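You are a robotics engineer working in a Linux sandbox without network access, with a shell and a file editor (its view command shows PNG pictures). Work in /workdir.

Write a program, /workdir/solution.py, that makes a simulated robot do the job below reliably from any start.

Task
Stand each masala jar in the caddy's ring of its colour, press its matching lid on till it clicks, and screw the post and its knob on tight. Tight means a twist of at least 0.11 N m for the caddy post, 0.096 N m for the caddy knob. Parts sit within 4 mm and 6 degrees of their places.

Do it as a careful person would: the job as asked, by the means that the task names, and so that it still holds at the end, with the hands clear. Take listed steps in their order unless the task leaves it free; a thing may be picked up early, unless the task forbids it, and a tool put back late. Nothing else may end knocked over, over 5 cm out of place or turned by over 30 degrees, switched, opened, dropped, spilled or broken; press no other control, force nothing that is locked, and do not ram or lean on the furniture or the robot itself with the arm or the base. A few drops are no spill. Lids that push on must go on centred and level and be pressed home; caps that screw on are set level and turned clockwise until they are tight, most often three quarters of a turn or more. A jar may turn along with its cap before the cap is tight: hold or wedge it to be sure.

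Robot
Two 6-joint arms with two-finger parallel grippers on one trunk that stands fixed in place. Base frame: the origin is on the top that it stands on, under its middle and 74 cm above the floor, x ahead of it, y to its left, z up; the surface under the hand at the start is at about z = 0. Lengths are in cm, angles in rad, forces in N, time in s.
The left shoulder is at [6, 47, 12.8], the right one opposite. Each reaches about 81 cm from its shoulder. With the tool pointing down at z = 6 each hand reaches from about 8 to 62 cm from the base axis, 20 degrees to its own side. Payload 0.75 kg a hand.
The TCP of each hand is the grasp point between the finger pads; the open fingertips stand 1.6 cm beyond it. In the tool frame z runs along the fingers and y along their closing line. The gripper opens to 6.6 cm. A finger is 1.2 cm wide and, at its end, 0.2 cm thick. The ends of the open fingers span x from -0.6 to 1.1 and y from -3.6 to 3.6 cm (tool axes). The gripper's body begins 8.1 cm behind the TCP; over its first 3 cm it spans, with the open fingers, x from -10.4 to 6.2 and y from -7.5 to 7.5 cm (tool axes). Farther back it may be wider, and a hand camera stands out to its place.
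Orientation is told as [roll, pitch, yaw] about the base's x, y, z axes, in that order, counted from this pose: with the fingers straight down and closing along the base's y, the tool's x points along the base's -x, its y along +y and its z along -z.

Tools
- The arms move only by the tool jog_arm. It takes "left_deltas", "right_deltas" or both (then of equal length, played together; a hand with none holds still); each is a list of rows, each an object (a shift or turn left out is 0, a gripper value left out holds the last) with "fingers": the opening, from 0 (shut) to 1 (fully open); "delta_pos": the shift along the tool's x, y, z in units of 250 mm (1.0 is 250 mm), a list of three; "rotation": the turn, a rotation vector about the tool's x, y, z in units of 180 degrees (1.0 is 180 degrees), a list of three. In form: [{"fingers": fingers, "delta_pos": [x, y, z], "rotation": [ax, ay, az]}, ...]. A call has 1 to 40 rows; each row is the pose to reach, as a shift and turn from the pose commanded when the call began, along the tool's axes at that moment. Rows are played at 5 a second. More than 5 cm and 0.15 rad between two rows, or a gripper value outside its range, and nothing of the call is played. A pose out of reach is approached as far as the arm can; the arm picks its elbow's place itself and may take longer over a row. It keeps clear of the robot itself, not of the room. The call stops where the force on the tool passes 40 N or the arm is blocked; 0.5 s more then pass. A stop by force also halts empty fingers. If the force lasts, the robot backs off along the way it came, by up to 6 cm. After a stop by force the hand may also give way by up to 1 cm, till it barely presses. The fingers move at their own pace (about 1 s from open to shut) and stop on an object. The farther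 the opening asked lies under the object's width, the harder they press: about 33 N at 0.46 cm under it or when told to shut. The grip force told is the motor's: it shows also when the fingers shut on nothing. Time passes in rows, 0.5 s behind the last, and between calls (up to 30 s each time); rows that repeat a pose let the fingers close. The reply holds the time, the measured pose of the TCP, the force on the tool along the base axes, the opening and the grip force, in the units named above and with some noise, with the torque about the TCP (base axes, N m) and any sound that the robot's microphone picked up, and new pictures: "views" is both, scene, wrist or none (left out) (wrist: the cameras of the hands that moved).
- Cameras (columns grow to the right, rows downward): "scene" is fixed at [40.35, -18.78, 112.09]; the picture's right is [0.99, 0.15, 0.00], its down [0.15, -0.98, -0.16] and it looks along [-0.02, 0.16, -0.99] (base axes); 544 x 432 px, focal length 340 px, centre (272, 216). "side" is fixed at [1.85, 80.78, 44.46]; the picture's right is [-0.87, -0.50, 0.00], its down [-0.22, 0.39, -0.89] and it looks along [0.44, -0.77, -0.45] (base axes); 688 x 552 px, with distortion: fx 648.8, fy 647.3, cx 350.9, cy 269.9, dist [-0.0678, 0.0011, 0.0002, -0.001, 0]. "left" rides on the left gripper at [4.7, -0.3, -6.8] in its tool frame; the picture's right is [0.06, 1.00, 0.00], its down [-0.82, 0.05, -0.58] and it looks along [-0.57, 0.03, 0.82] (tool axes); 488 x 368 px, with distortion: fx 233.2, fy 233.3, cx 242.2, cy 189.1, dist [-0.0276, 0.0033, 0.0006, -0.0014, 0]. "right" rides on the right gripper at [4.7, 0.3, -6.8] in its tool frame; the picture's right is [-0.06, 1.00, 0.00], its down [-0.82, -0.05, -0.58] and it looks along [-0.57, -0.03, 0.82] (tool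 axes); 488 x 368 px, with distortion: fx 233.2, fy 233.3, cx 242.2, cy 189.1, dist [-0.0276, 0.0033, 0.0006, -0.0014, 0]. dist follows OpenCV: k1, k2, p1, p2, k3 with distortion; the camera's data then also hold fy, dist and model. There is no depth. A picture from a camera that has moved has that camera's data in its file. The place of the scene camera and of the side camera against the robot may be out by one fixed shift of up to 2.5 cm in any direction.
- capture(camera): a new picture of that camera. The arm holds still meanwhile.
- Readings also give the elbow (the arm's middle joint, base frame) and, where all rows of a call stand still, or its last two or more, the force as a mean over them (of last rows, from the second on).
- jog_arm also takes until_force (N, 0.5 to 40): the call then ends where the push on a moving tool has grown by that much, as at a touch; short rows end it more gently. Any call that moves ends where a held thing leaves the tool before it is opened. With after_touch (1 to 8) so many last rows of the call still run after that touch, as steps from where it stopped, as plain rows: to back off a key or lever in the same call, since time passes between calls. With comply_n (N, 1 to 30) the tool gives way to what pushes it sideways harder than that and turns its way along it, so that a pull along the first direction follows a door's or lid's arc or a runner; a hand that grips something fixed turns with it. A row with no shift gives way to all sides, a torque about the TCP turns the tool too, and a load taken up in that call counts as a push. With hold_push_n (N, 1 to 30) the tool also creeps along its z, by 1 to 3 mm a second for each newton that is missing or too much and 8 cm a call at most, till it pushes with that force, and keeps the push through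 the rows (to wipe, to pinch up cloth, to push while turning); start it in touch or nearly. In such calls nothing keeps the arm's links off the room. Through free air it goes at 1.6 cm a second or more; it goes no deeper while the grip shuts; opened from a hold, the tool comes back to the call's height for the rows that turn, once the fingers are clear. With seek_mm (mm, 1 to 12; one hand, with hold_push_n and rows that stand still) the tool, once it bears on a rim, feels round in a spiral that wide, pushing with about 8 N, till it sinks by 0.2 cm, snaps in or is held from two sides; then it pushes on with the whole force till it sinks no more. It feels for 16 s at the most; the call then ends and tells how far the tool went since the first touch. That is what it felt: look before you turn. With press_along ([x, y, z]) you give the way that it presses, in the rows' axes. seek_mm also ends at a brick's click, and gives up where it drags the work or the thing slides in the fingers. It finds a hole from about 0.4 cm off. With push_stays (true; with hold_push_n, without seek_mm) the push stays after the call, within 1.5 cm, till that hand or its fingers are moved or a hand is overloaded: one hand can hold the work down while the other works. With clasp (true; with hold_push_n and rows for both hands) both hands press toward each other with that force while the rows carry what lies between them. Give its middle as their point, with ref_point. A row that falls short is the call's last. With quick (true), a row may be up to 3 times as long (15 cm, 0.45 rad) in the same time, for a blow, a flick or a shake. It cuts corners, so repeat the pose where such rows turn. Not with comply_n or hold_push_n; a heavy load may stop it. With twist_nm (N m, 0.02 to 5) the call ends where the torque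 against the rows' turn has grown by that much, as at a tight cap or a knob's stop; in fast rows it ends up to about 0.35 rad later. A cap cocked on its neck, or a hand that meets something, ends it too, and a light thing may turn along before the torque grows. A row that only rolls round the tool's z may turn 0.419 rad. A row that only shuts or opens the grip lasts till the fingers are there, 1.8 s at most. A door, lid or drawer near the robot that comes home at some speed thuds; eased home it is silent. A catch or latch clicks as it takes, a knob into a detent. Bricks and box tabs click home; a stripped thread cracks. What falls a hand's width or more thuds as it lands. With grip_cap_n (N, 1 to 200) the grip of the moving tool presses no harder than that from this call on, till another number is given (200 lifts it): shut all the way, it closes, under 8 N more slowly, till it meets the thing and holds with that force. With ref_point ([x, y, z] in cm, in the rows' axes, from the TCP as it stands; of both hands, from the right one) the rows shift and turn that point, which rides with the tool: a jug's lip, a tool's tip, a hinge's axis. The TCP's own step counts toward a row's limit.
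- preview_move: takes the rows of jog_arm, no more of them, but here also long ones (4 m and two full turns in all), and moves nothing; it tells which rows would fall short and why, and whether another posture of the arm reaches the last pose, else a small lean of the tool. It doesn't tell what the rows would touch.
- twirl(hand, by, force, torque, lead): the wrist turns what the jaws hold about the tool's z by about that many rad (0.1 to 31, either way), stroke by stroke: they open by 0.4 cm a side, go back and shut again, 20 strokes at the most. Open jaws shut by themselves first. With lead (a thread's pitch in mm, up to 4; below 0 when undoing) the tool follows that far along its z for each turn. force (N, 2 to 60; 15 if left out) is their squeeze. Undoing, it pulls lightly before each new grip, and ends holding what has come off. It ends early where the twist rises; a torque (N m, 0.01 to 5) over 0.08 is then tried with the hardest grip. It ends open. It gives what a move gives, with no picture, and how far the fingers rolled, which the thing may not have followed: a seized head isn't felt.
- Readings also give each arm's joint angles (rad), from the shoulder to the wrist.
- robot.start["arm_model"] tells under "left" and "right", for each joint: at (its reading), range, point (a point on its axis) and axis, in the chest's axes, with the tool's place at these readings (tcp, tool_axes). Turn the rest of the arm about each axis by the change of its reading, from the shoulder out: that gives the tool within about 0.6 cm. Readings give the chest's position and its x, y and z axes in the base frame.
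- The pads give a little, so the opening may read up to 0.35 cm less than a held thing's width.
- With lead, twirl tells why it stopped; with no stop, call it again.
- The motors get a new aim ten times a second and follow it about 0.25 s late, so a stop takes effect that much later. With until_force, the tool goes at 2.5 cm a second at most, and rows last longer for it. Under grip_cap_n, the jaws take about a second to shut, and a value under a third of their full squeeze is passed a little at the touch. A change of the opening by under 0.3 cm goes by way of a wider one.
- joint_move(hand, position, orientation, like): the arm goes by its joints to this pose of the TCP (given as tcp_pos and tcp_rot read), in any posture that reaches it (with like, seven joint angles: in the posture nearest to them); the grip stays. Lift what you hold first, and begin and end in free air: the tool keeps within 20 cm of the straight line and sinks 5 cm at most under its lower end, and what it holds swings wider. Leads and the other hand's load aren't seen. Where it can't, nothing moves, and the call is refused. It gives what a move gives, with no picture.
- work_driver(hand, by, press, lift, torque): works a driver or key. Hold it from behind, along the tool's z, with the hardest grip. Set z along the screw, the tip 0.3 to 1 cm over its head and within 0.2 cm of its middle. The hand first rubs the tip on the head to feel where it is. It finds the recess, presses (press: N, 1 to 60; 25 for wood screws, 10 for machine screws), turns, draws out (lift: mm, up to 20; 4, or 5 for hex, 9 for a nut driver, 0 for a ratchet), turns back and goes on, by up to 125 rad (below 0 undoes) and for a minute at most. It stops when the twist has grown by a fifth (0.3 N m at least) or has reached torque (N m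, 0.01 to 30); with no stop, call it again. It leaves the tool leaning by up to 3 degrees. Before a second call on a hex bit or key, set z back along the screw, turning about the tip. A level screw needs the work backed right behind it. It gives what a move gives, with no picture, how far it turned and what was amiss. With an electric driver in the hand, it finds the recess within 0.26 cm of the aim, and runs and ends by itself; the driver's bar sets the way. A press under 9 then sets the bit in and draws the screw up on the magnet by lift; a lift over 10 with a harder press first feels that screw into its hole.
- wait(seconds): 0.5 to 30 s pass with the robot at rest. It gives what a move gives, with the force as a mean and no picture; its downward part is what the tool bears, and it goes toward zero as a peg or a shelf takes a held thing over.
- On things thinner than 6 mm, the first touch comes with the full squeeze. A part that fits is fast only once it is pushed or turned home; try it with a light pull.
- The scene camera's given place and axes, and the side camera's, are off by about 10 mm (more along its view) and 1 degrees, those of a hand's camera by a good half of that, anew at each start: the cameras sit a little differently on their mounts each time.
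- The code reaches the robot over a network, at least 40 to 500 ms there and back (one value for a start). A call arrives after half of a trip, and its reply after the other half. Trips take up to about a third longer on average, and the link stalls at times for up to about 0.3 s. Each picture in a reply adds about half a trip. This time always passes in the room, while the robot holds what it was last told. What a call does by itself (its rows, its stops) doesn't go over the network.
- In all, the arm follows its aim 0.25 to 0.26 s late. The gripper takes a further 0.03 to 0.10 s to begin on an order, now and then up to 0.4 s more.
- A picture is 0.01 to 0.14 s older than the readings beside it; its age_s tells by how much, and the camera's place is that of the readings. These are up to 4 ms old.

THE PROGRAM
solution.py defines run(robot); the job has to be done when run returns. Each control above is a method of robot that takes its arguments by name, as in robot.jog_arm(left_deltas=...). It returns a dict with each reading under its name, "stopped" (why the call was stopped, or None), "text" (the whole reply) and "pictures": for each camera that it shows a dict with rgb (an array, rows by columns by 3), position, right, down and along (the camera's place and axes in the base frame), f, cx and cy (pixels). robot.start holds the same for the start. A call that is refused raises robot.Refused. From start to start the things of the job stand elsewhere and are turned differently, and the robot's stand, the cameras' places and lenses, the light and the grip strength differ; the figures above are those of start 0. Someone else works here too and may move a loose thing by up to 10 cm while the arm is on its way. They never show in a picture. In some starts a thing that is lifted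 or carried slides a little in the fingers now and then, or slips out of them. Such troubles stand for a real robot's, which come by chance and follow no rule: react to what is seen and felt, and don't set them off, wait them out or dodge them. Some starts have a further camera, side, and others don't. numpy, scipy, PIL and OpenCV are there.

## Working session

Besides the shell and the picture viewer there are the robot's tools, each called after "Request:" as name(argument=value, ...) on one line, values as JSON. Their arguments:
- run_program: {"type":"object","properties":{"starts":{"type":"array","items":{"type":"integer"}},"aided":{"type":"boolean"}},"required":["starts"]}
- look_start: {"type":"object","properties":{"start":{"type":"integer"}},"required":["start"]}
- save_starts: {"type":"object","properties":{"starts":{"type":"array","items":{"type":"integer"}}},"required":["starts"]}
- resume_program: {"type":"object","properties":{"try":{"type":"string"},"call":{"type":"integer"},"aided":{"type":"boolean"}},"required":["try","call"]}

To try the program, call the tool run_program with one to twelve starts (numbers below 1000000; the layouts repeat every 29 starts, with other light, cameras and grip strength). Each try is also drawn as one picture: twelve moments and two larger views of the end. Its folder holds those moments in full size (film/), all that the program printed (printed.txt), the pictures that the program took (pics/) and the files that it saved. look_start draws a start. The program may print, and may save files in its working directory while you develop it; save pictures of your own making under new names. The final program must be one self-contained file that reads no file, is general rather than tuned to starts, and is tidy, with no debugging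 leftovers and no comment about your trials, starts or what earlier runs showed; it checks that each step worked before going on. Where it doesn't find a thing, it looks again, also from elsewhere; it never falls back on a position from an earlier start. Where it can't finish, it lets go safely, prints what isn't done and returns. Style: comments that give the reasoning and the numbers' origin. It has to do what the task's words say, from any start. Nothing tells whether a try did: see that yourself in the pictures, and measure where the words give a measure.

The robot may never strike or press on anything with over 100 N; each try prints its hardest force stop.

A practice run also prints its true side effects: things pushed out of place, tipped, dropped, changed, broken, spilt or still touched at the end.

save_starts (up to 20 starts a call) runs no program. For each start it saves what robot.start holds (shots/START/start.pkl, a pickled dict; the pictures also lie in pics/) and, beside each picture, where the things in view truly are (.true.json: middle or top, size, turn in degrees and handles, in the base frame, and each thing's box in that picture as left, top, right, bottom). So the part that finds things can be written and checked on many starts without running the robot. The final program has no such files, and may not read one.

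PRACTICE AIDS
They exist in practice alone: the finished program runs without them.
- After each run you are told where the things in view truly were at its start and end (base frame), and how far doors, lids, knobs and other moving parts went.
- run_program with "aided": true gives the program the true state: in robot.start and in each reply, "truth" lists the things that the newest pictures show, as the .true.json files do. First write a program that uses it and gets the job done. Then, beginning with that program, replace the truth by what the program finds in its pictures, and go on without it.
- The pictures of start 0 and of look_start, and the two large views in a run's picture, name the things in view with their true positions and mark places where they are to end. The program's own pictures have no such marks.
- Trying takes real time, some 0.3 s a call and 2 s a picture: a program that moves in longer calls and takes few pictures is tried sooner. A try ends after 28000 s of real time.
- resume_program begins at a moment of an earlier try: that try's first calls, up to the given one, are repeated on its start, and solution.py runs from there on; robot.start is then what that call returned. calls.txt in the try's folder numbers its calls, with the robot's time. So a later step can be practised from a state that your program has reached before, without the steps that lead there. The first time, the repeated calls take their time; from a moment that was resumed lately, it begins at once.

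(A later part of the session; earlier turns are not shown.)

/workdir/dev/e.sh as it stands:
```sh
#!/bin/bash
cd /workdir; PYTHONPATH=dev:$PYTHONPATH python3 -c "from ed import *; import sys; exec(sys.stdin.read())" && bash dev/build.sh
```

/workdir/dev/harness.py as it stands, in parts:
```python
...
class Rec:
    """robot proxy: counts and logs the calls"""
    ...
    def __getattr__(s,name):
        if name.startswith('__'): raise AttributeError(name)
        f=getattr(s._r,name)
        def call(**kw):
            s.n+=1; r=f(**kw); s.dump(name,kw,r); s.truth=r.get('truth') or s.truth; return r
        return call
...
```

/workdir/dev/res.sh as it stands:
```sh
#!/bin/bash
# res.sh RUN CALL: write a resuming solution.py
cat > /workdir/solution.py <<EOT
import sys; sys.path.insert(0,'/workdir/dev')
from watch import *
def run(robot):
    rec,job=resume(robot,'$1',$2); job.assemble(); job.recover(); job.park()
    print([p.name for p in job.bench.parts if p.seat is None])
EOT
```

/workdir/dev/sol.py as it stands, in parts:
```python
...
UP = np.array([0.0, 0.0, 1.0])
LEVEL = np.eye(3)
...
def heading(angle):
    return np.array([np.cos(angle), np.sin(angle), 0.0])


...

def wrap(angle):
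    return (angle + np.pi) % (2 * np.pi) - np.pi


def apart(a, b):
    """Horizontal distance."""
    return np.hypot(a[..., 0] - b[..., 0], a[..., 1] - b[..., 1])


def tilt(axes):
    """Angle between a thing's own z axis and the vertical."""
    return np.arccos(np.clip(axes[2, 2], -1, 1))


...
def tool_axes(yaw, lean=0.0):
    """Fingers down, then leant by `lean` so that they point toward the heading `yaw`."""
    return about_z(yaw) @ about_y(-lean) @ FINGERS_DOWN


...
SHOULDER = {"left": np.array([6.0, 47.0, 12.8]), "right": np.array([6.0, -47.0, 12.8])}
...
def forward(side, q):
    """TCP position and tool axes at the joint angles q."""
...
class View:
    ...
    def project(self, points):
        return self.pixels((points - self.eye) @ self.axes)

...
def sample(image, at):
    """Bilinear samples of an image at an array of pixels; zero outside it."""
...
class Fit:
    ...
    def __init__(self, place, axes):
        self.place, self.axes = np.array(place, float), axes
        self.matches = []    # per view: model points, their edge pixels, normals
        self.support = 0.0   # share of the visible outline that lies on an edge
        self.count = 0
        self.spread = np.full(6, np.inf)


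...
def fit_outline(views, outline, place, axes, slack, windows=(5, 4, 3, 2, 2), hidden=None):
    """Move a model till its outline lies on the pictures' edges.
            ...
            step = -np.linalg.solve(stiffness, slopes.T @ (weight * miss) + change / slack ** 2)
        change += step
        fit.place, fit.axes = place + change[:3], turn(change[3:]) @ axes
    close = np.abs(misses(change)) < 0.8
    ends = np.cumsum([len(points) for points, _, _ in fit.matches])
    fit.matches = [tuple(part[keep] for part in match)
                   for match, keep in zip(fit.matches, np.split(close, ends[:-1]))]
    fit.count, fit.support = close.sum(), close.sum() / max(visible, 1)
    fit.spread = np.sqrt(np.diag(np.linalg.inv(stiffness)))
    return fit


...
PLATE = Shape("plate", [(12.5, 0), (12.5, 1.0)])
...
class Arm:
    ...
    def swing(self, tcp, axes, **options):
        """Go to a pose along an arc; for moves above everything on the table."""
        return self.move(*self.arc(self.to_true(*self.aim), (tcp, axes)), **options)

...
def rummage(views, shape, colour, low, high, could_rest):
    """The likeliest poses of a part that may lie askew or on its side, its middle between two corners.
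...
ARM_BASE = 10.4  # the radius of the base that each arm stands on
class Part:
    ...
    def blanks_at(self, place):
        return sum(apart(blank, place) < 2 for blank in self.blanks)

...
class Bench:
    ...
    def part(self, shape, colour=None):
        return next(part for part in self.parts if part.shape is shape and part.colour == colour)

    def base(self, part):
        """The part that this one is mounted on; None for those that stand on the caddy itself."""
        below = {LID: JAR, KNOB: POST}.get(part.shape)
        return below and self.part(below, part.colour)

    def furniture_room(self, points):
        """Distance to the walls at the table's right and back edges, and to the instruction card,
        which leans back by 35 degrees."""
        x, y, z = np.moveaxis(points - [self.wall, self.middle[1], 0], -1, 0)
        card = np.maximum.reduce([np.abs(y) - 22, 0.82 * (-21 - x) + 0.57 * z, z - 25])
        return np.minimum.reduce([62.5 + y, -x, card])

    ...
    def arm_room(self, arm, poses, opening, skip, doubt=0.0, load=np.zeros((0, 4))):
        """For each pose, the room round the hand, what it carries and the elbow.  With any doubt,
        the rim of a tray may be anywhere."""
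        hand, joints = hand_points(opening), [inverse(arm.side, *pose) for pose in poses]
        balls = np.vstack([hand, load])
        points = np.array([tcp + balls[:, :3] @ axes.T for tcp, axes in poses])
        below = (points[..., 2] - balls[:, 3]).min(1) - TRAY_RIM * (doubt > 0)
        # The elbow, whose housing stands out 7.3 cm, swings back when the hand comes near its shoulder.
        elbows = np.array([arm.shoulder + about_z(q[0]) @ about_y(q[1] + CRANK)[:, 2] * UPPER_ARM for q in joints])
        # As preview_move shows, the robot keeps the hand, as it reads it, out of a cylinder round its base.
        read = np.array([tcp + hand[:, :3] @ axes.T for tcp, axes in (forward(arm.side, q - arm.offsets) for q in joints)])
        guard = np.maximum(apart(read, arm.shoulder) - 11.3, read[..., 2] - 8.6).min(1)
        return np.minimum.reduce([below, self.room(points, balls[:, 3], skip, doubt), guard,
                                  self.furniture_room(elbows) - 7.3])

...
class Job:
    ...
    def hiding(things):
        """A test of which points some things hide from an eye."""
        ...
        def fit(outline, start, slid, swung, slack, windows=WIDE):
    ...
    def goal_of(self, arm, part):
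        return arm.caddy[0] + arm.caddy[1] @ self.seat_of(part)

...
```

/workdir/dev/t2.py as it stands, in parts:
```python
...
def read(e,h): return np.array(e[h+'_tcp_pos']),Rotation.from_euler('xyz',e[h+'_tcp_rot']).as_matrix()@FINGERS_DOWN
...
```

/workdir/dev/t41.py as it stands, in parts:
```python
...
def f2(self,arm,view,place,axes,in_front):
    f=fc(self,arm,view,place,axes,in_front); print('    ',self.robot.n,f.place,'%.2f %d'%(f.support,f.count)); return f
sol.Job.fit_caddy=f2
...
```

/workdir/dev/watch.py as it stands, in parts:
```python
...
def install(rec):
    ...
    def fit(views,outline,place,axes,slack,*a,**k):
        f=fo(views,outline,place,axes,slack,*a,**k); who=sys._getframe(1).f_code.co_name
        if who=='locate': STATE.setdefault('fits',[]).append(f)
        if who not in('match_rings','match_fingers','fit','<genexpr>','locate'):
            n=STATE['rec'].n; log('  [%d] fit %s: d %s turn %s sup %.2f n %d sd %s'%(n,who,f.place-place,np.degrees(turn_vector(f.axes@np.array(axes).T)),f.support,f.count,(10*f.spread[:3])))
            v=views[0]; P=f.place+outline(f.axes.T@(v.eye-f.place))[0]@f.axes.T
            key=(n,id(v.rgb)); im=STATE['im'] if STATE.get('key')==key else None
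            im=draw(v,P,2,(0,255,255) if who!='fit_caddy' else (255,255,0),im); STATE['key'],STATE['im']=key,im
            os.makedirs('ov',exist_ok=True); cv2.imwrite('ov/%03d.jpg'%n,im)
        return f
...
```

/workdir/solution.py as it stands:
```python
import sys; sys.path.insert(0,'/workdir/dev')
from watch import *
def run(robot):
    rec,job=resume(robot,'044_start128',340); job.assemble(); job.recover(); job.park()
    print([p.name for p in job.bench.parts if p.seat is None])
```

Request:
resume_program(try="044_start128", call=340)

```text
start 128: the program ran to its end; ended at 1038 s after 177 calls; force stops 0; side effects: none; picture: runs/047_start128/film.png
truly, at the start (base frame, cm): spice caddy middle [32.2, -11.5, 1.5], turned -93.0 degrees; masala jar middle [40.5, -33.4, 3.6], turned 90.0 degrees; masala jar middle [41.6, 13.3, 3.6], turned -58.0 degrees; masala jar middle [30.3, 19.9, 3.6], turned 90.0 degrees; masala jar middle [31.5, -33.1, 3.6], turned 12.0 degrees; masala jar middle [41.0, 24.4, 3.6], turned -170.0 degrees; masala jar middle [57.4, -51.9, 3.2], turned -87.0 degrees; masala jar middle [34.3, 37.3, 3.2], turned -82.0 degrees; masala jar middle [8.9, -28.4, 3.2], turned -11.0 degrees; masala jar lid middle [23.2, 10.8, 1.9], turned 169.0 degrees; masala jar lid middle [22.3, -42.0, 1.9], turned -90.0 degrees; masala jar lid middle [16.9, -63.3, 1.5], turned 109.0 degrees; masala jar lid middle [32.1, 28.5, 1.9], turned -90.0 degrees; masala jar lid middle [37.6, -52.5, 1.9], turned 70.0 degrees; masala jar lid middle [22.3, 28.5, 1.9], turned -90.0 degrees; masala jar lid middle [22.3, -32.5, 1.9], turned -90.0 degrees
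truly, at the end (base frame, cm): spice caddy middle [32.3, -11.9, 1.5], turned -95.0 degrees; masala jar middle [41.3, -12.6, 4.4], turned 147.0 degrees; masala jar middle [38.0, -18.9, 4.4], turned -133.0 degrees; masala jar middle [31.6, -20.9, 4.4], turned 22.0 degrees; masala jar middle [25.4, -17.8, 4.4], turned 101.0 degrees; masala jar middle [23.2, -11.2, 4.4], turned 138.0 degrees; masala jar middle [26.6, -5.0, 4.4], turned 12.0 degrees; masala jar middle [33.0, -2.8, 4.4], turned -128.0 degrees; masala jar middle [39.3, -5.9, 4.4], turned -50.0 degrees; masala jar lid middle [41.3, -12.6, 8.6], turned 138.0 degrees; masala jar lid middle [38.0, -18.9, 8.6], turned -67.0 degrees; masala jar lid middle [31.6, -20.9, 8.6], turned -176.0 degrees; masala jar lid middle [25.4, -17.8, 8.6], turned -162.0 degrees; masala jar lid middle [23.2, -11.2, 8.6], turned 143.0 degrees; masala jar lid middle [26.6, -5.0, 8.6], turned -112.0 degrees; masala jar lid middle [33.0, -2.8, 8.6], turned -77.0 degrees
[]
```

```bash
cd /workdir; dev/res.sh 044_start124 221
```

```text
(no output)
```

Request:
resume_program(try="044_start124", call=221)

```text
start 124: the program ran to its end; ended at 1054 s after 307 calls; force stops 0; side effects: none; picture: runs/048_start124/film.png
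truly, at the start (base frame, cm): spice caddy middle [37.1, 3.5, 1.5], turned -92.0 degrees; masala jar middle [37.1, -17.5, 3.6], turned -90.0 degrees; masala jar middle [46.9, 24.5, 3.6], turned -50.0 degrees; masala jar middle [13.6, 28.4, 3.2], turned 63.0 degrees; masala jar middle [48.8, -27.3, 3.6], turned 123.0 degrees; masala jar middle [42.6, 54.1, 3.2], turned 113.0 degrees; masala jar middle [56.5, -41.4, 3.2], turned 58.0 degrees; masala jar middle [37.3, 43.3, 3.6], turned 172.0 degrees; masala jar middle [46.9, -17.5, 3.6], turned -170.0 degrees; masala jar lid middle [27.2, 29.4, 1.9], turned -31.0 degrees; masala jar lid middle [7.2, -29.2, 1.5], turned 118.0 degrees; masala jar lid middle [27.3, -36.5, 1.9], turned -90.0 degrees; masala jar lid middle [32.3, 52.5, 1.5], turned 7.0 degrees; masala jar lid middle [37.0, -36.3, 1.9], turned -134.0 degrees; masala jar lid middle [27.3, 43.5, 1.9], turned -90.0 degrees; masala jar lid middle [27.9, -20.4, 1.9], turned 1.0 degrees
truly, at the end (base frame, cm): spice caddy middle [37.0, 3.5, 1.5], turned -92.0 degrees; masala jar middle [46.0, 3.0, 4.4], turned -83.0 degrees; masala jar middle [43.3, -3.2, 4.4], turned -104.0 degrees; masala jar middle [30.4, -2.6, 4.4], turned 110.0 degrees; masala jar middle [27.9, 3.7, 4.4], turned 39.0 degrees; masala jar middle [30.9, 10.0, 4.4], turned 119.0 degrees; masala jar middle [37.5, 12.5, 4.4], turned 130.0 degrees; masala jar middle [43.6, 9.8, 4.4], turned -99.0 degrees; masala jar lid middle [46.0, 3.0, 8.6], turned -40.0 degrees; masala jar lid middle [43.3, -3.2, 8.6], turned -36.0 degrees; masala jar lid middle [36.8, -5.7, 8.6], turned -59.0 degrees; masala jar lid middle [30.4, -2.6, 8.6], turned -67.0 degrees; masala jar lid middle [27.9, 3.7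, 8.6], turned -83.0 degrees; masala jar lid middle [30.9, 10.0, 8.6], turned -134.0 degrees; masala jar lid middle [37.5, 12.5, 8.6], turned 62.0 degrees; masala jar lid middle [43.6, 9.8, 8.6], turned 137.0 degrees
[]
```

```bash
cd /workdir; head -32 runs/048_start124/detail.txt | cut -c1-200; sed -n 1,20p runs/048_start124/replies.txt | cut -c1-330; grep -n "^\[22[0-9]\|^\[23[0-9]\|  \[22[0-9]\|  \[23[0-9]" runs/044_start124/detail.txt | cut -c1-200
```

```text
[221 t=414.6] recover
[221 t=414.6] trip yellow lid
[221 t=414.6] plan yellow lid
  plan right lean -0.30 yaws 1.46 -1.24 from [  7.878 -29.558   0.2  ] wait None
[222 t=420.4] pick right yellow lid 
  [223] fit refit: d [0.065 0.098 0.038] turn [ 0. -0. -0.] sup 0.83 n 78 sd [0.065 0.064 0.288]
  [225] steer r 0.01 t -0.04 z 0.05 ang 0.015 F [-0.3, -0.4, 3.0]
  [225] fit refit: d [-0.059  0.024 -0.003] turn [-0.  0.  0.] sup 0.80 n 59 sd [0.062 0.051 0.183]
  [226] steer r -0.04 t 0.11 z 0.11 ang 0.002 F [-0.9, 0.2, 2.1]
  [227] steer r -0.12 t 0.02 z -0.01 ang 0.005 F [0.1, 0.0, 2.8]
  width 1.34 grip 32.7
[228 t=430.3] bring_over right 
  [229] load: d [-0.154 -0.009  0.609] turn [0.448 1.82  0.   ] foot [-0.632 -0.009  3.602] at [49.059 -7.651 11.928]
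  [229] fit fit_caddy: d [-0.219 -0.136 -0.212] turn [0.    0.    0.211] sup 0.75 n 233 sd [0.066 0.045 0.125]
  [229] fit bring_over: d [ 0.044 -0.067  0.116] turn [-0.  0. -0.] sup 0.92 n 71 sd [0.096 0.077 0.208]
  [231] steer r -0.03 t -0.08 z -0.36 ang 0.006 F [9.4, 8.7, 1.0]
  [231] load: d [ 0.005 -0.002 -0.003] turn [-0.001 -0.008 -0.   ] foot [-0.627 -0.011  3.599] at [43.775 -3.456  8.241]
  [231] fit fit_caddy: d [ 0.079 -0.009  0.122] turn [ 0.    0.   -0.21] sup 0.74 n 237 sd [0.036 0.031 0.088]
  [232] steer r 0.04 t -0.02 z 0.20 ang 0.005 F [8.5, 7.5, 1.1]
[232 t=440.8] press_lid right  
  [233] steer r -0.04 t -0.04 z 0.02 ang 0.004 F [8.5, 8.0, 0.0]
  [234] steer r 0.05 t 0.07 z 0.34 ang 0.006 F [6.0, 7.1, 3.2] heard: snap
[236 t=445.3] check_seat right yellow lid 
  [236] fit fit_caddy: d [-0.047  0.002 -0.013] turn [0.    0.    0.242] sup 0.78 n 316 sd [0.045 0.034 0.09 ]
  [236] fit check_seat: d [-0.026  0.059 -0.026] turn [-0.831 -0.688  0.   ] sup 0.91 n 79 sd [0.067 0.063 0.266]
  seat off [0.021 0.046 0.   ] tilt 0.0 
[236 t=445.3] recover
[236 t=445.3] trip red lid
[236 t=445.3] plan red lid
  plan left lean 0.00 yaws -0.37 -0.78 from [38.61  34.513  0.2  ] wait None
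[237 t=451.4] pick left red lid 
  [238] fit refit: d [-0.02  -0.114  0.118] turn [-0. -0. -0.] sup 0.84 n 81 sd [0.069 0.059 0.249]
221 t=414.6  start {} | [35.43, -46.67, 22.71] [0.063, 0.02, -0.026] F[1.5, -0.3, 0.1] T[0.02, 0.0, 0.02] w6.61 g0.1 | 
222 t=420.4 plan jog_arm {'left_deltas': 15} | [36.07, 47.02, 22.63] [0.024, 0.011, 0.026] F[4.7, -0.2, 1.5] T[0.01, -0.15, 0.05] w3.26 g0.0 | 
223 t=424.6 pick jog_arm {'right_deltas': 18, 'views': 'wrist'} | [7.62, -27.28, 11.64] [0.033, 0.302, 1.424] F[-0.6, 1.1, 1.0] T[-0.14, 0.02, 0.02] w6.61 g0.0 | 
224 t=426.1 pick jog_arm {'right_deltas': 1} | [7.24, -28.65, 7.5] [0.03, 0.301, 1.421] F[0.3, 0.6, 2.2] T[-0.15, -0.03, 0.02] w3.19 g0.0 | 
225 t=427.4 pick jog_arm {'right_deltas': 3, 'views': 'wrist'} | [7.02, -29.21, 5.97] [0.03, 0.301, 1.421] F[-0.3, -0.4, 3.0] T[-0.16, 0.01, 0.04] w3.19 g0.1 | 
226 t=428.2 pick jog_arm {'right_deltas': 1} | [6.84, -29.2, 4.24] [0.035, 0.314, 1.414] F[-0.9, 0.2, 2.1] T[-0.16, -0.04, 0.04] w3.19 g0.0 | 
227 t=429.1 pick jog_arm {'right_deltas': 1} | [6.94, -29.27, 3.52] [0.037, 0.316, 1.412] F[0.1, 0.0, 2.8] T[-0.1, -0.01, -0.01] w3.19 g0.0 | 
228 t=430.3 pick jog_arm {'right_deltas': 1} | [6.94, -29.3, 3.46] [0.035, 0.321, 1.412] F[0.7, -0.3, 0.7] T[0.17, -0.01, -0.02] w1.34 g32.7 | 
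229 t=436.6 bring_over jog_arm {'right_deltas': 27, 'views': 'wrist'} | [48.98, -8.44, 16.25] [-0.033, 0.342, -1.259] F[-6.9, -5.2, -2.2] T[0.0, -0.06, -0.01] w1.33 g32.6 | 
230 t=438.6 bring_over jog_arm {'right_deltas': 6} | [43.53, -4.06, 12.57] [-0.052, 0.309, -1.267] F[8.7, 8.4, 1.5] T[-0.08, 0.12, 0.04] w1.33 g33.0 | 
231 t=439.8 bring_over jog_arm {'right_deltas': 3, 'views': 'wrist'} | [43.68, -4.11, 12.52] [-0.03, 0.313, -1.271] F[9.4, 8.7, 1.0] T[-0.1, 0.07, 0.02] w1.33 g32.7 | 
232 t=440.8 bring_over jog_arm {'right_deltas': 1} | [43.73, -4.06, 12.49] [-0.026, 0.314, -1.27] F[8.5, 7.5, 1.1] T[-0.08, 0.06, 0.03] w1.33 g33.2 | 
233 t=441.6 press_lid jog_arm {'right_deltas': 1} | [43.7, -4.11, 11.57] [-0.028, 0.312, -1.27] F[8.5, 8.0, 0.0] T[-0.07, 0.1, 0.05] w1.33 g32.8 | 
234 t=442.4 press_lid jog_arm {'right_deltas': 1} | [43.67, -3.99, 11.41] [-0.023, 0.314, -1.271] F[6.0, 7.1, 3.2] T[-0.11, 0.19, 0.05] w1.33 g33.6 | heard: snap
235 t=443.6 press_lid jog_arm {'right_deltas': 1} | [43.68, -3.97, 11.18] [-0.021, 0.316, -1.272] F[7.8, 6.5, 1.2] T[-0.11, 0.11, 0.04] w3.22 g0.0 | 
236 t=445.3 press_lid jog_arm {'right_deltas': 5, 'views': 'wrist'} | [43.77, -5.01, 17.37] [-0.024, 0.307, -1.258] F[-1.7, -0.7, -2.2] T[0.13, -0.08, -0.05] w3.22 g0.1 | 
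237 t=451.4 plan jog_arm {'right_deltas': 15} | [35.72, -46.48, 23.03] [0.065, 0.018, -0.03] F[3.6, -0.1, 0.6] T[0.06, -0.12, -0.02] w3.22 g0.1 | 
238 t=454.4 pick jog_arm {'left_deltas': 10, 'views': 'wrist'} | [38.87, 34.48, 12.35] [0.023, -0.007, -0.344] F[0.5, 0.9, 2.5] T[0.02, 0.16, 0.04] w6.57 g0.2 | 
239 t=455.9 pick jog_arm {'left_deltas': 1} | [38.94, 34.46, 7.99] [0.023, -0.003, -0.349] F[0.5, 0.4, 2.5] T[0.03, 0.11, 0.01] w3.18 g0.0 | 
240 t=457.3 pick jog_arm {'left_deltas': 4, 'views': 'wrist'} | [39.01, 34.12, 5.93] [0.023, -0.004, -0.351] F[1.7, 0.0, 2.5] T[0.0, 0.15, 0.0] w3.18 g0.1 | 
305:[221 t=414.6] check_seat left blue lid 
306:  [221] fit fit_caddy: d [ 0.034 -0.047  0.026] turn [ 0.    -0.    -0.023] sup 0.63 n 149 sd [0.052 0.077 0.137]
307:  [221] fit check_seat: d [ 0.052 -0.039  0.079] turn [1.094 0.08  0.   ] sup 0.85 n 83 sd [0.088 0.084 0.214]
309:[221 t=414.6] recover
310:[221 t=414.6] trip yellow lid
311:[221 t=414.6] plan yellow lid
313:[222 t=420.7] pick right yellow lid 
314:  [223] fit refit: d [0.02  0.035 0.04 ] turn [ 0.  0. -0.] sup 0.79 n 74 sd [0.067 0.066 0.292]
315:  [225] steer r -0.05 t -0.00 z -0.09 ang 0.006 F [0.3, 0.5, 2.3]
316:  [225] fit refit: d [-0.069  0.043 -0.01 ] turn [-0. -0.  0.] sup 0.81 n 60 sd [0.061 0.051 0.183]
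317:  [226] steer r -0.03 t -0.05 z 0.14 ang 0.004 F [0.2, 0.2, 2.1]
318:  [227] steer r -0.06 t 0.02 z -0.04 ang 0.004 F [0.4, -0.1, 1.5]
320:[228 t=429.9] bring_over right 
321:  [229] load: d [-0.184 -0.015  0.649] turn [0.563 1.315 0.   ] foot [-0.509 -0.015  3.664] at [39.768 -9.138 12.185]
322:  [229] fit fit_caddy: d [-0.238 -0.107 -0.111] turn [0.   0.   0.03] sup 0.79 n 220 sd [0.046 0.041 0.122]
323:  [229] fit bring_over: d [-0.018 -0.042  0.055] turn [ 0. -0. -0.] sup 0.91 n 75 sd [0.084 0.08  0.201]
324:  [231] steer r -0.17 t -0.09 z -0.51 ang 0.006 F [1.1, 0.0, 0.8]
325:  [231] load: d [ 0.002  0.002 -0.005] turn [ 0.001 -0.034  0.   ] foot [-0.507 -0.013  3.659] at [43.596 -3.534  8.195]
326:  [231] fit fit_caddy: d [ 0.08  -0.053  0.022] turn [0.    0.    0.118] sup 0.70 n 221 sd [0.036 0.032 0.093]
327:  [232] steer r -0.09 t 0.01 z 0.32 ang 0.005 F [-5.7, -6.1, -1.6]
328:[232 t=440.5] press_lid right  
329:  [233] steer r 0.23 t 0.04 z 0.50 ang 0.010 F [1.1, -0.2, 1.7]
332:[234 t=442.6] recover
333:[237 t=445.4] trip yellow lid
334:[237 t=445.4] search yellow lid
```

```bash
cd /workdir; awk 'length>120{print FILENAME":"FNR": "length": "$0}' src/*.py; python3 -m pyflakes dev/sol.py 2>&1 | head; python3 - <<'EOF'
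import re,collections
s=open('/workdir/dev/sol.py').read()
c=collections.Counter(re.findall(r'[A-Za-z_]\w*',s))
print([n for n in re.findall(r'def (\w+)',s) if c[n]<2],[n for n in set(re.findall(r'\b[A-Z_]{3,}\b',s)) if c[n]<2],[n for n in set(re.findall(r'self\.(\w+)',s)) if c[n]<2])
EOF
cat dev/build.sh; cat dev/dropper.py
```

```text
src/f_bench.py:46: 121:         return [(*(self.place + z * self.axes[:, 2] + r * np.sin(tilt(self.axes)) * UP), r) for r, z in self.shape.tiers]
src/f_bench.py:90: 129:         return (self.furniture_room(place) > 0 and place[1] < self.middle[1] + 63 and apart(place, self.caddy) > PLATE.radius + 1
src/f_bench.py:124: 123:         read = np.array([tcp + hand[:, :3] @ axes.T for tcp, axes in (forward(arm.side, q - arm.offsets) for q in joints)])
src/g_job.py:78: 124:             view = arm.swing(arm.shoulder * [1, 1, 0] + 42 * heading(yaw) + 28 * UP, tool_axes(yaw + twist, 0.2), look=True)
src/g_job.py:125: 123:         guesses = rummage(views, shape, part.colour, low, high, self.bench.could_rest) + [(self.goal_of(arm, part), LEVEL)]
src/g_job.py:129: 121:             if (fit.support > 0.55 + 0.1 * part.blanks_at(fit.place) and fit.count > 25 * shape.radius + 6 * shape.height
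src/g_job.py:477: 126:             shown = (sample(own.clear, own.project((points - tcp) @ axes)) > 0.5) & ~self.hiding([load, *others])(eye, points)
python3.13: No module named pyflakes
['wrap', 'run'] ['TCP', 'INTER_LINEAR', 'RGB'] []
#!/bin/bash
cat /workdir/src/[a-z]_*.py > /workdir/dev/sol.py
"""Development only: let parts fall at random moments, to try the recovery."""
from watch import *
import random
def arm_drops(rec,seed,share=1.0,only=None,where=(0.6,0.2,0.2)):
    rnd=random.Random(seed); S=dict(call=None,done=set())
    gr=sol.Job.grip
    def grip(arm,part):
        gr(arm,part); S['call']=None
        if not part.fast and part.name not in S['done'] and (only is None or part.shape.name in only) and rnd.random()<share:
            S['call']=rnd.choices([0,1,2],where)[0]; S['part']=part; S['done'].add(part.name); S['arm']=arm
    sol.Job.grip=staticmethod(grip)
    raw=rec.__getattr__('jog_arm')
    def jog(**kw):
        if S['call'] is None or S['arm'].load is None: return raw(**kw)
        if S['call']>0: S['call']-=1; return raw(**kw)
        S['call']=None; key=[k for k in kw if k.endswith('deltas')][0]; rows=kw[key]; k=rnd.randrange(len(rows))
        rows=[dict(r) for r in (rows+rows[-1:])[:k+2]]
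        for r in rows[k:]: r['fingers']=min((S['part'].shape.width+1)/OPEN,1)
        arm=S['arm']; p0,a0=arm.aim; p,a=p0+a0@np.array(rows[-1]['delta_pos'])*25,a0@turn(np.array(rows[-1]['rotation'])*np.pi)
        arm.reply=r=dict(raw(**{key:rows})); p1,a1=arm.reading()
        r2=raw(**{key:[{'delta_pos':(a.T@(p1-p)/25).tolist(),'rotation':(turn_vector(a.T@a1)/np.pi).tolist()}]*2})
        arm.reply=r2; r[arm.side+'_width']=0.0; S['w']=arm.opening; r['stopped']='the held thing left the tool (injected)'
        S['arm'].reply=r; log('  DROP',S['part'].name,'row',k,'of',len(kw[key]),'at',S['arm'].at(S['arm'].foot),'width',S['arm'].opening)
        return r
    rec.jog_arm=jog
```

```bash
cd /workdir; grep -n "wrap(" dev/*.py | grep -v "sol.py" | head -3; dev/e.sh <<'EOF'
sub(A,'''def wrap(angle):
    return (angle + np.pi) % (2 * np.pi) - np.pi


''','')
sub(B,'''        self.spread = np.full(6, np.inf)
''','')
sub(B,'''    fit.spread = np.sqrt(np.diag(np.linalg.inv(stiffness)))
''','')
sub(F,'''        return [(*(self.place + z * self.axes[:, 2] + r * np.sin(tilt(self.axes)) * UP), r) for r, z in self.shape.tiers]
''','''        slant = np.sin(tilt(self.axes))
        return [(*(self.place + z * self.axes[:, 2] + r * slant * UP), r) for r, z in self.shape.tiers]
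''')
sub(F,'''        return (self.furniture_room(place) > 0 and place[1] < self.middle[1] + 63 and apart(place, self.caddy) > PLATE.radius + 1
                and apart(place, UP) > 6 and all(apart(place, s) > 11 for s in SHOULDER.values()))
''','''        return (self.furniture_room(place) > 0 and place[1] < self.middle[1] + 63
                and apart(place, self.caddy) > PLATE.radius + 1 and apart(place, UP) > 6
                and all(apart(place, shoulder) > ARM_BASE + 0.6 for shoulder in SHOULDER.values()))
''')
sub(F,'''        # As preview_move shows, the robot keeps the hand, as it reads it, out of a cylinder round its base.
        read = np.array([tcp + hand[:, :3] @ axes.T for tcp, axes in (forward(arm.side, q - arm.offsets) for q in joints)])
''','''        # The robot keeps the hand, as it reads it, out of a cylinder round its base (size from preview_move).
        readings = [forward(arm.side, q - arm.offsets) for q in joints]
        read = np.array([tcp + hand[:, :3] @ axes.T for tcp, axes in readings])
''')
sub(G,'''            view = arm.swing(arm.shoulder * [1, 1, 0] + 42 * heading(yaw) + 28 * UP, tool_axes(yaw + twist, 0.2), look=True)
''','''            view = arm.swing(arm.shoulder * [1, 1, 0] + 42 * heading(yaw) + 28 * UP, tool_axes(yaw + twist, 0.2),
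                             look=True)
''')
sub(G,'''        guesses = rummage(views, shape, part.colour, low, high, self.bench.could_rest) + [(self.goal_of(arm, part), LEVEL)]
        fits = [fit_outline(views, shape.outline, *guess, [0.3, 0.3, 0.3, 0.1, 0.1, 0.1], hidden=hidden)
                for guess in guesses]
''','''        guesses = rummage(views, shape, part.colour, low, high, self.bench.could_rest)
        fits = [fit_outline(views, shape.outline, *guess, [0.3, 0.3, 0.3, 0.1, 0.1, 0.1], hidden=hidden)
                for guess in [*guesses, (self.goal_of(arm, part), LEVEL)]]
''')
sub(G,'''            if (fit.support > 0.55 + 0.1 * part.blanks_at(fit.place) and fit.count > 25 * shape.radius + 6 * shape.height
''','''            if (fit.support > 0.55 + 0.1 * part.blanks_at(fit.place)
                    and fit.count > 25 * shape.radius + 6 * shape.height
''')
sub(G,'''            shown = (sample(own.clear, own.project((points - tcp) @ axes)) > 0.5) & ~self.hiding([load, *others])(eye, points)
''','''            shown = sample(own.clear, own.project((points - tcp) @ axes)) > 0.5
            shown &= ~self.hiding([load, *others])(eye, points)
''')
EOF
python3 - <<'EOF'
s=open('/workdir/dev/watch.py').read()
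s=s.replace(" n %d sd %s'%"," n %d'%").replace(",f.count,(10*f.spread[:3])))",",f.count))")
open('/workdir/dev/watch.py','w').write(s)
EOF
grep -n "spread" dev/watch.py; awk 'length>120' dev/sol.py; python3 - <<'EOF'
import re
s=open('/workdir/dev/sol.py').read()
for m in re.finditer(r'(\n*)# -{60,} .*\n+',s): print(repr(m.group(0)[:6]),repr(m.group(0)[-30:]))
EOF
cat > solution.py <<'EOF'
import sys; sys.path.insert(0,'/workdir/dev')
from watch import *
def run(robot):
    rec=Rec(robot); install(rec)
    raw=rec.__getattr__('jog_arm'); S={'n':0}
    def jog(**kw):
        r=raw(**kw)
        if 'heard: snap' in r['text']:
            S['n']+=1
            if S['n']==2 and abs(robot.start['left_tcp_pos'][0]*100)%2<1.01:
                r=dict(r); side=[k for k in kw if k.endswith('deltas')][0][:-7]
                r['stopped']='the held thing left the tool (injected)'; r[side+'_width']=0.0
        return r
    rec.jog_arm=jog
    sol.run(rec)
EOF
```

```text
'\n\n\n# -' '---- geometry and kinematics\n\n'
'\n\n\n# -' '------------------- pictures\n\n'
'\n\n\n# -' "---------- the parts' shapes\n\n"
'\n\n\n# -' '----- one arm and its camera\n\n'
'\n\n\n\n# ' '---------- finding the parts\n\n'
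'\n\n\n# -' ' the bench, and room to move\n\n'
'\n\n\n# -' '--------- how to hold a part\n\n'
'\n\n\n# -' '--------- looking for things\n\n'
'# ----' '--------------------- moving\n\n'
'# ----' ' picking up and putting down\n\n'
'# ----' '------------------- mounting\n\n'
'# ----' '-------------- the whole job\n\n'
```

```bash
cd /workdir; sed -i '1{/^$/d}' src/e_find.py; head -3 src/e_find.py | cat -A | head -3; bash dev/build.sh; grep -n -B4 "finding the parts" dev/sol.py | cat -A | cut -c1-60
```

```text
$
# ---------------------------------------------------------------- finding the parts$
$
724-        white_ring = circles((RINGS[COLOURS.index("white
725-        self.white = np.median(seen_colours(views, self.
726-$
727-$
728:# ------------------------------------------------------
```

Request:
run_program(starts=[129,155,157,153,130,131])

```text
start 129: the program ran to its end; ended at 1187 s after 580 calls; force stops 0; side effects: none; picture: runs/049_start129/film.png
truly, at the start (base frame, cm): spice caddy middle [34.6, -1.5, 1.5], turned -90.0 degrees; masala jar middle [13.2, -3.2, 3.2], turned 114.0 degrees; masala jar middle [42.5, 23.2, 3.6], turned 1.0 degrees; masala jar middle [43.5, 36.5, 3.6], turned -87.0 degrees; masala jar middle [33.2, -28.7, 3.6], turned 140.0 degrees; masala jar middle [54.0, 43.1, 3.2], turned 44.0 degrees; masala jar middle [46.9, -53.4, 3.2], turned -133.0 degrees; masala jar middle [31.0, 26.9, 3.6], turned 63.0 degrees; masala jar middle [51.2, -39.3, 3.2], turned 8.0 degrees; masala jar lid middle [22.3, 29.0, 1.9], turned -90.0 degrees; masala jar lid middle [11.1, -34.8, 1.5], turned 99.0 degrees; masala jar lid middle [23.4, -52.3, 1.5], turned 11.0 degrees; masala jar lid middle [32.1, 38.5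, 1.9], turned -90.0 degrees; masala jar lid middle [60.4, -29.7, 1.5], turned 23.0 degrees; masala jar lid middle [10.3, 33.2, 1.5], turned -127.0 degrees; masala jar lid middle [22.3, -22.5, 1.9], turned -90.0 degrees
truly, at the end (base frame, cm): spice caddy middle [34.4, -1.7, 1.5], turned -93.0 degrees; masala jar middle [44.0, -2.6, 4.7], turned 61.0 degrees; masala jar middle [40.4, -8.4, 4.4], turned -82.0 degrees; masala jar middle [34.0, -10.8, 4.4], turned 177.0 degrees; masala jar middle [27.7, -7.8, 4.4], turned -137.0 degrees; masala jar middle [25.4, -1.2, 4.4], turned -22.0 degrees; masala jar middle [28.5, 5.1, 4.4], turned -72.0 degrees; masala jar middle [34.9, 7.3, 4.4], turned 44.0 degrees; masala jar middle [41.1, 4.4, 4.4], turned 75.0 degrees; masala jar lid middle [46.8, -5.2, 6.5], turned -118.0 degrees; masala jar lid middle [40.4, -8.4, 8.6], turned 80.0 degrees; masala jar lid middle [34.0, -10.8, 8.6], turned 76.0 degrees; masala jar lid middle [27.7, -7.8, 8.6], turned -144.0 degrees; masala jar lid middle [25.4, -1.2, 8.6], turned 168.0 degrees; masala jar lid middle [28.5, 5.1, 8.6], turned -126.0 degrees; masala jar lid middle [34.9, 7.3, 8.6], turned -87.0 degrees
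Trying again: the left arm fell short of its aim.
Trying again: the left arm stopped: the held thing left the tool (injected).
Trying again: the yellow lid did not click.
Not done: blue lid.

start 155: the program ran to its end; ended at 1132 s after 550 calls; force stops 0; side effects: none; picture: runs/049_start155/film.png
truly, at the start (base frame, cm): spice caddy middle [37.4, 3.8, 1.5], turned -91.0 degrees; masala jar middle [37.1, -17.5, 3.6], turned -90.0 degrees; masala jar middle [45.6, 35.7, 3.6], turned -160.0 degrees; masala jar middle [26.7, 52.5, 3.2], turned -33.0 degrees; masala jar middle [48.3, -33.7, 3.6], turned 10.0 degrees; masala jar middle [48.8, 54.6, 3.2], turned -11.0 degrees; masala jar middle [64.2, -25.5, 3.2], turned 176.0 degrees; masala jar middle [37.1, 24.5, 3.6], turned 150.0 degrees; masala jar middle [46.9, -17.5, 3.6], turned -170.0 degrees; masala jar lid middle [25.9, 28.0, 1.9], turned 143.0 degrees; masala jar lid middle [40.5, -48.0, 1.5], turned 132.0 degrees; masala jar lid middle [31.7, -35.9, 1.9], turned 163.0 degrees; masala jar lid middle [37.1, 43.5, 1.9], turned -90.0 degrees; masala jar lid middle [16.5, -6.5, 1.5], turned 8.0 degrees; masala jar lid middle [27.3, 43.5, 1.9], turned -90.0 degrees; masala jar lid middle [28.2, -26.0, 1.9], turned 150.0 degrees
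truly, at the end (base frame, cm): spice caddy middle [37.3, 4.0, 1.5], turned -90.0 degrees; masala jar middle [46.6, 4.0, 4.4], turned -80.0 degrees; masala jar middle [43.9, -2.4, 4.4], turned 135.0 degrees; masala jar middle [37.4, -5.2, 4.4], turned -75.0 degrees; masala jar middle [30.9, -2.6, 4.4], turned 5.0 degrees; masala jar middle [28.2, 3.9, 4.4], turned -83.0 degrees; masala jar middle [31.0, 10.4, 4.4], turned -146.0 degrees; masala jar middle [37.4, 13.0, 4.4], turned 141.0 degrees; masala jar middle [43.7, 10.5, 4.4], turned -93.0 degrees; masala jar lid middle [46.6, 4.0, 8.6], turned 141.0 degrees; masala jar lid middle [43.9, -2.4, 8.6], turned -173.0 degrees; masala jar lid middle [37.4, -5.2, 8.6], turned -163.0 degrees; masala jar lid middle [30.9, -2.6, 8.6], turned -142.0 degrees; masala jar lid middle [28.2, 3.9, 8.6], turned 24.0 degrees; masala jar lid middle [31.0, 10.4, 8.6], turned -132.0 degrees; masala jar lid middle [37.4, 13.0, 8.6], turned -143.0 degrees
Trying again: the right arm stopped: the held thing left the tool (injected).
Done: jars, lids, post and knob are in place.

start 157: the program ran to its end; ended at 1130 s after 558 calls; force stops 0; side effects: none; picture: runs/049_start157/film.png
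truly, at the start (base frame, cm): spice caddy middle [32.2, -11.5, 1.5], turned -93.0 degrees; masala jar middle [40.5, -33.4, 3.6], turned 90.0 degrees; masala jar middle [41.6, 13.3, 3.6], turned -58.0 degrees; masala jar middle [30.3, 19.9, 3.6], turned 90.0 degrees; masala jar middle [31.5, -33.1, 3.6], turned 12.0 degrees; masala jar middle [41.0, 24.4, 3.6], turned -170.0 degrees; masala jar middle [57.4, -51.9, 3.2], turned -87.0 degrees; masala jar middle [34.3, 37.3, 3.2], turned -82.0 degrees; masala jar middle [8.9, -28.4, 3.2], turned -11.0 degrees; masala jar lid middle [23.2, 10.8, 1.9], turned 169.0 degrees; masala jar lid middle [22.3, -42.0, 1.9], turned -90.0 degrees; masala jar lid middle [16.9, -63.3, 1.5], turned 109.0 degrees; masala jar lid middle [32.1, 28.5, 1.9], turned -90.0 degrees; masala jar lid middle [37.6, -52.5, 1.9], turned 70.0 degrees; masala jar lid middle [22.3, 28.5, 1.9], turned -90.0 degrees; masala jar lid middle [22.3, -32.5, 1.9], turned -90.0 degrees
truly, at the end (base frame, cm): spice caddy middle [32.2, -11.9, 1.5], turned -97.0 degrees; masala jar middle [41.2, -12.9, 4.4], turned 136.0 degrees; masala jar middle [37.9, -19.0, 4.4], turned -137.0 degrees; masala jar middle [31.1, -20.8, 4.4], turned 19.0 degrees; masala jar middle [25.0, -17.5, 4.4], turned 96.0 degrees; masala jar middle [23.3, -10.8, 4.4], turned 130.0 degrees; masala jar middle [26.6, -4.8, 4.4], turned 11.0 degrees; masala jar middle [33.2, -3.0, 4.4], turned -130.0 degrees; masala jar middle [39.4, -6.4, 4.4], turned -46.0 degrees; masala jar lid middle [41.2, -12.9, 8.6], turned 133.0 degrees; masala jar lid middle [37.9, -19.0, 8.6], turned -69.0 degrees; masala jar lid middle [31.1, -20.8, 8.6], turned -175.0 degrees; masala jar lid middle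 [25.0, -17.5, 8.6], turned -165.0 degrees; masala jar lid middle [23.3, -10.8, 8.6], turned 140.0 degrees; masala jar lid middle [26.6, -4.8, 8.6], turned -111.0 degrees; masala jar lid middle [33.2, -3.0, 8.6], turned -80.0 degrees
Trying again: the right arm stopped: the held thing left the tool (injected).
Trying again: the right arm stopped: stopped in row 8 (right hand): the held thing left the tool; the commanded pose is now the measured one.
Done: jars, lids, post and knob are in place.

start 153: the program ran to its end; ended at 1153 s after 534 calls; force stops 0; side effects: none; picture: runs/049_start153/film.png
truly, at the start (base frame, cm): spice caddy middle [37.1, 3.5, 1.5], turned -92.0 degrees; masala jar middle [37.1, -17.5, 3.6], turned -90.0 degrees; masala jar middle [46.9, 24.5, 3.6], turned -50.0 degrees; masala jar middle [13.6, 28.4, 3.2], turned 63.0 degrees; masala jar middle [48.8, -27.3, 3.6], turned 123.0 degrees; masala jar middle [42.7, 54.1, 3.2], turned 113.0 degrees; masala jar middle [56.5, -41.4, 3.2], turned 58.0 degrees; masala jar middle [37.3, 43.3, 3.6], turned 172.0 degrees; masala jar middle [46.9, -17.5, 3.6], turned -170.0 degrees; masala jar lid middle [27.2, 29.4, 1.9], turned -31.0 degrees; masala jar lid middle [7.2, -29.2, 1.5], turned 118.0 degrees; masala jar lid middle [27.3, -36.5, 1.9], turned -90.0 degrees; masala jar lid middle [32.4, 52.5, 1.5], turned 7.0 degrees; masala jar lid middle [37.0, -36.3, 1.9], turned -134.0 degrees; masala jar lid middle [27.3, 43.5, 1.9], turned -90.0 degrees; masala jar lid middle [27.9, -20.4, 1.9], turned 1.0 degrees
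truly, at the end (base frame, cm): spice caddy middle [37.3, 3.8, 1.5], turned -90.0 degrees; masala jar middle [46.5, 3.8, 4.4], turned -80.0 degrees; masala jar middle [43.8, -2.5, 4.4], turned -101.0 degrees; masala jar middle [37.4, -5.3, 4.4], turned 104.0 degrees; masala jar middle [31.0, -2.6, 4.4], turned 113.0 degrees; masala jar middle [28.3, 3.8, 4.4], turned 42.0 degrees; masala jar middle [30.9, 10.1, 4.4], turned 123.0 degrees; masala jar middle [37.3, 12.8, 4.4], turned 133.0 degrees; masala jar middle [43.8, 10.3, 4.4], turned -90.0 degrees; masala jar lid middle [46.5, 3.8, 8.6], turned -37.0 degrees; masala jar lid middle [43.8, -2.5, 8.6], turned -156.0 degrees; masala jar lid middle [37.4, -5.3, 8.6], turned -59.0 degrees; masala jar lid middle [31.0, -2.6, 8.6], turned -64.0 degrees; masala jar lid middle [28.3, 3.8, 8.6], turned -83.0 degrees; masala jar lid middle [30.9, 10.1, 8.6], turned -130.0 degrees; masala jar lid middle [37.3, 12.8, 8.6], turned 64.0 degrees
Trying again: the right arm stopped: the held thing left the tool (injected).
Done: jars, lids, post and knob are in place.

start 130: the program ran to its end; ended at 1073 s after 567 calls; force stops 0; side effects: none; picture: runs/049_start130/film.png
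truly, at the start (base frame, cm): spice caddy middle [39.6, 3.5, 1.5], turned -90.0 degrees; masala jar middle [17.0, -21.1, 3.2], turned 72.0 degrees; masala jar middle [46.9, 24.5, 3.6], turned -50.0 degrees; masala jar middle [9.7, 29.7, 3.2], turned 16.0 degrees; masala jar middle [39.6, -15.2, 3.6], turned 58.0 degrees; masala jar middle [57.0, 36.7, 3.2], turned 133.0 degrees; masala jar middle [46.6, -27.0, 3.6], turned -160.0 degrees; masala jar middle [37.1, 24.5, 3.6], turned 150.0 degrees; masala jar middle [28.0, -27.7, 3.6], turned -82.0 degrees; masala jar lid middle [27.3, 34.0, 1.9], turned -90.0 degrees; masala jar lid middle [37.1, -36.8, 1.9], turned 0.0 degrees; masala jar lid middle [25.6, -48.2, 1.5], turned 95.0 degrees; masala jar lid middle [38.5, 39.8, 1.9], turned 148.0 degrees; masala jar lid middle [36.5, -25.0, 1.9], turned 4.0 degrees; masala jar lid middle [25.0, 43.1, 1.9], turned -130.0 degrees; masala jar lid middle [27.6, -36.8, 1.9], turned 0.0 degrees
truly, at the end (base frame, cm): spice caddy middle [39.4, 3.7, 1.5], turned -132.0 degrees; masala jar middle [46.2, -2.2, 4.4], turned -36.0 degrees; masala jar middle [39.9, -5.3, 4.4], turned -140.0 degrees; masala jar middle [33.2, -3.1, 4.4], turned -47.0 degrees; masala jar middle [30.2, 3.2, 4.4], turned -13.0 degrees; masala jar middle [32.5, 9.7, 4.4], turned 52.0 degrees; masala jar middle [38.9, 12.8, 4.4], turned -164.0 degrees; masala jar middle [45.5, 10.4, 4.4], turned 100.0 degrees; masala jar middle [48.5, 4.3, 4.4], turned -49.0 degrees; masala jar lid middle [46.2, -2.2, 8.6], turned -145.0 degrees; masala jar lid middle [39.9, -5.3, 8.6], turned -8.0 degrees; masala jar lid middle [33.2, -3.1, 8.6], turned 113.0 degrees; masala jar lid middle [30.2, 3.2, 8.6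], turned 59.0 degrees; masala jar lid middle [32.5, 9.7, 8.6], turned -10.0 degrees; masala jar lid middle [38.9, 12.8, 8.6], turned 147.0 degrees; masala jar lid middle [45.5, 10.4, 8.6], turned 46.0 degrees
Trying again: the right arm stopped: the held thing left the tool (injected).
Trying again: the fingers shut to 0.0 cm, which is not the yellow lid's width.
Done: jars, lids, post and knob are in place.

start 131: the program ran to its end; ended at 1111 s after 553 calls; force stops 0; side effects: none; picture: runs/049_start131/film.png
truly, at the start (base frame, cm): spice caddy middle [39.4, -1.1, 1.5], turned -90.0 degrees; masala jar middle [37.1, -22.5, 3.6], turned -90.0 degrees; masala jar middle [42.4, 25.7, 3.6], turned 34.0 degrees; masala jar middle [29.3, 20.1, 3.6], turned 21.0 degrees; masala jar middle [53.0, -52.1, 3.2], turned 123.0 degrees; masala jar middle [48.9, 38.1, 3.6], turned -46.0 degrees; masala jar middle [37.1, -41.5, 3.6], turned 110.0 degrees; masala jar middle [9.7, 1.6, 3.2], turned -110.0 degrees; masala jar middle [47.2, -26.6, 3.6], turned 135.0 degrees; masala jar lid middle [27.3, 29.0, 1.9], turned -90.0 degrees; masala jar lid middle [27.0, -23.1, 1.9], turned -88.0 degrees; masala jar lid middle [28.5, -40.8, 1.9], turned -179.0 degrees; masala jar lid middle [37.1, 38.5, 1.9], turned -90.0 degrees; masala jar lid middle [37.1, -32.0, 1.9], turned -90.0 degrees; masala jar lid middle [42.5, 47.8, 1.5], turned 92.0 degrees; masala jar lid middle [48.4, -38.7, 1.9], turned -86.0 degrees
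truly, at the end (base frame, cm): spice caddy middle [37.7, -3.3, 1.5], turned -93.0 degrees; masala jar middle [46.8, -3.6, 4.4], turned -81.0 degrees; masala jar middle [44.0, -9.9, 4.4], turned -43.0 degrees; masala jar middle [37.4, -12.3, 4.4], turned -39.0 degrees; masala jar middle [31.0, -9.3, 4.4], turned -107.0 degrees; masala jar middle [28.7, -2.8, 4.4], turned -97.0 degrees; masala jar middle [31.5, 3.6, 4.4], turned 161.0 degrees; masala jar middle [38.2, 5.9, 4.4], turned -135.0 degrees; masala jar middle [44.5, 2.9, 4.4], turned -156.0 degrees; masala jar lid middle [46.8, -3.6, 8.6], turned -113.0 degrees; masala jar lid middle [44.0, -9.9, 8.6], turned -96.0 degrees; masala jar lid middle [37.4, -12.3, 8.6], turned -140.0 degrees; masala jar lid middle [31.0, -9.3, 8.6], turned -70.0 degrees; masala jar lid middle [28.7, -2.8, 8.6], turned -53.0 degrees; masala jar lid middle [31.5, 3.6, 8.6], turned 31.0 degrees; masala jar lid middle [38.2, 5.9, 8.6], turned 7.0 degrees
Done: jars, lids, post and knob are in place.
```

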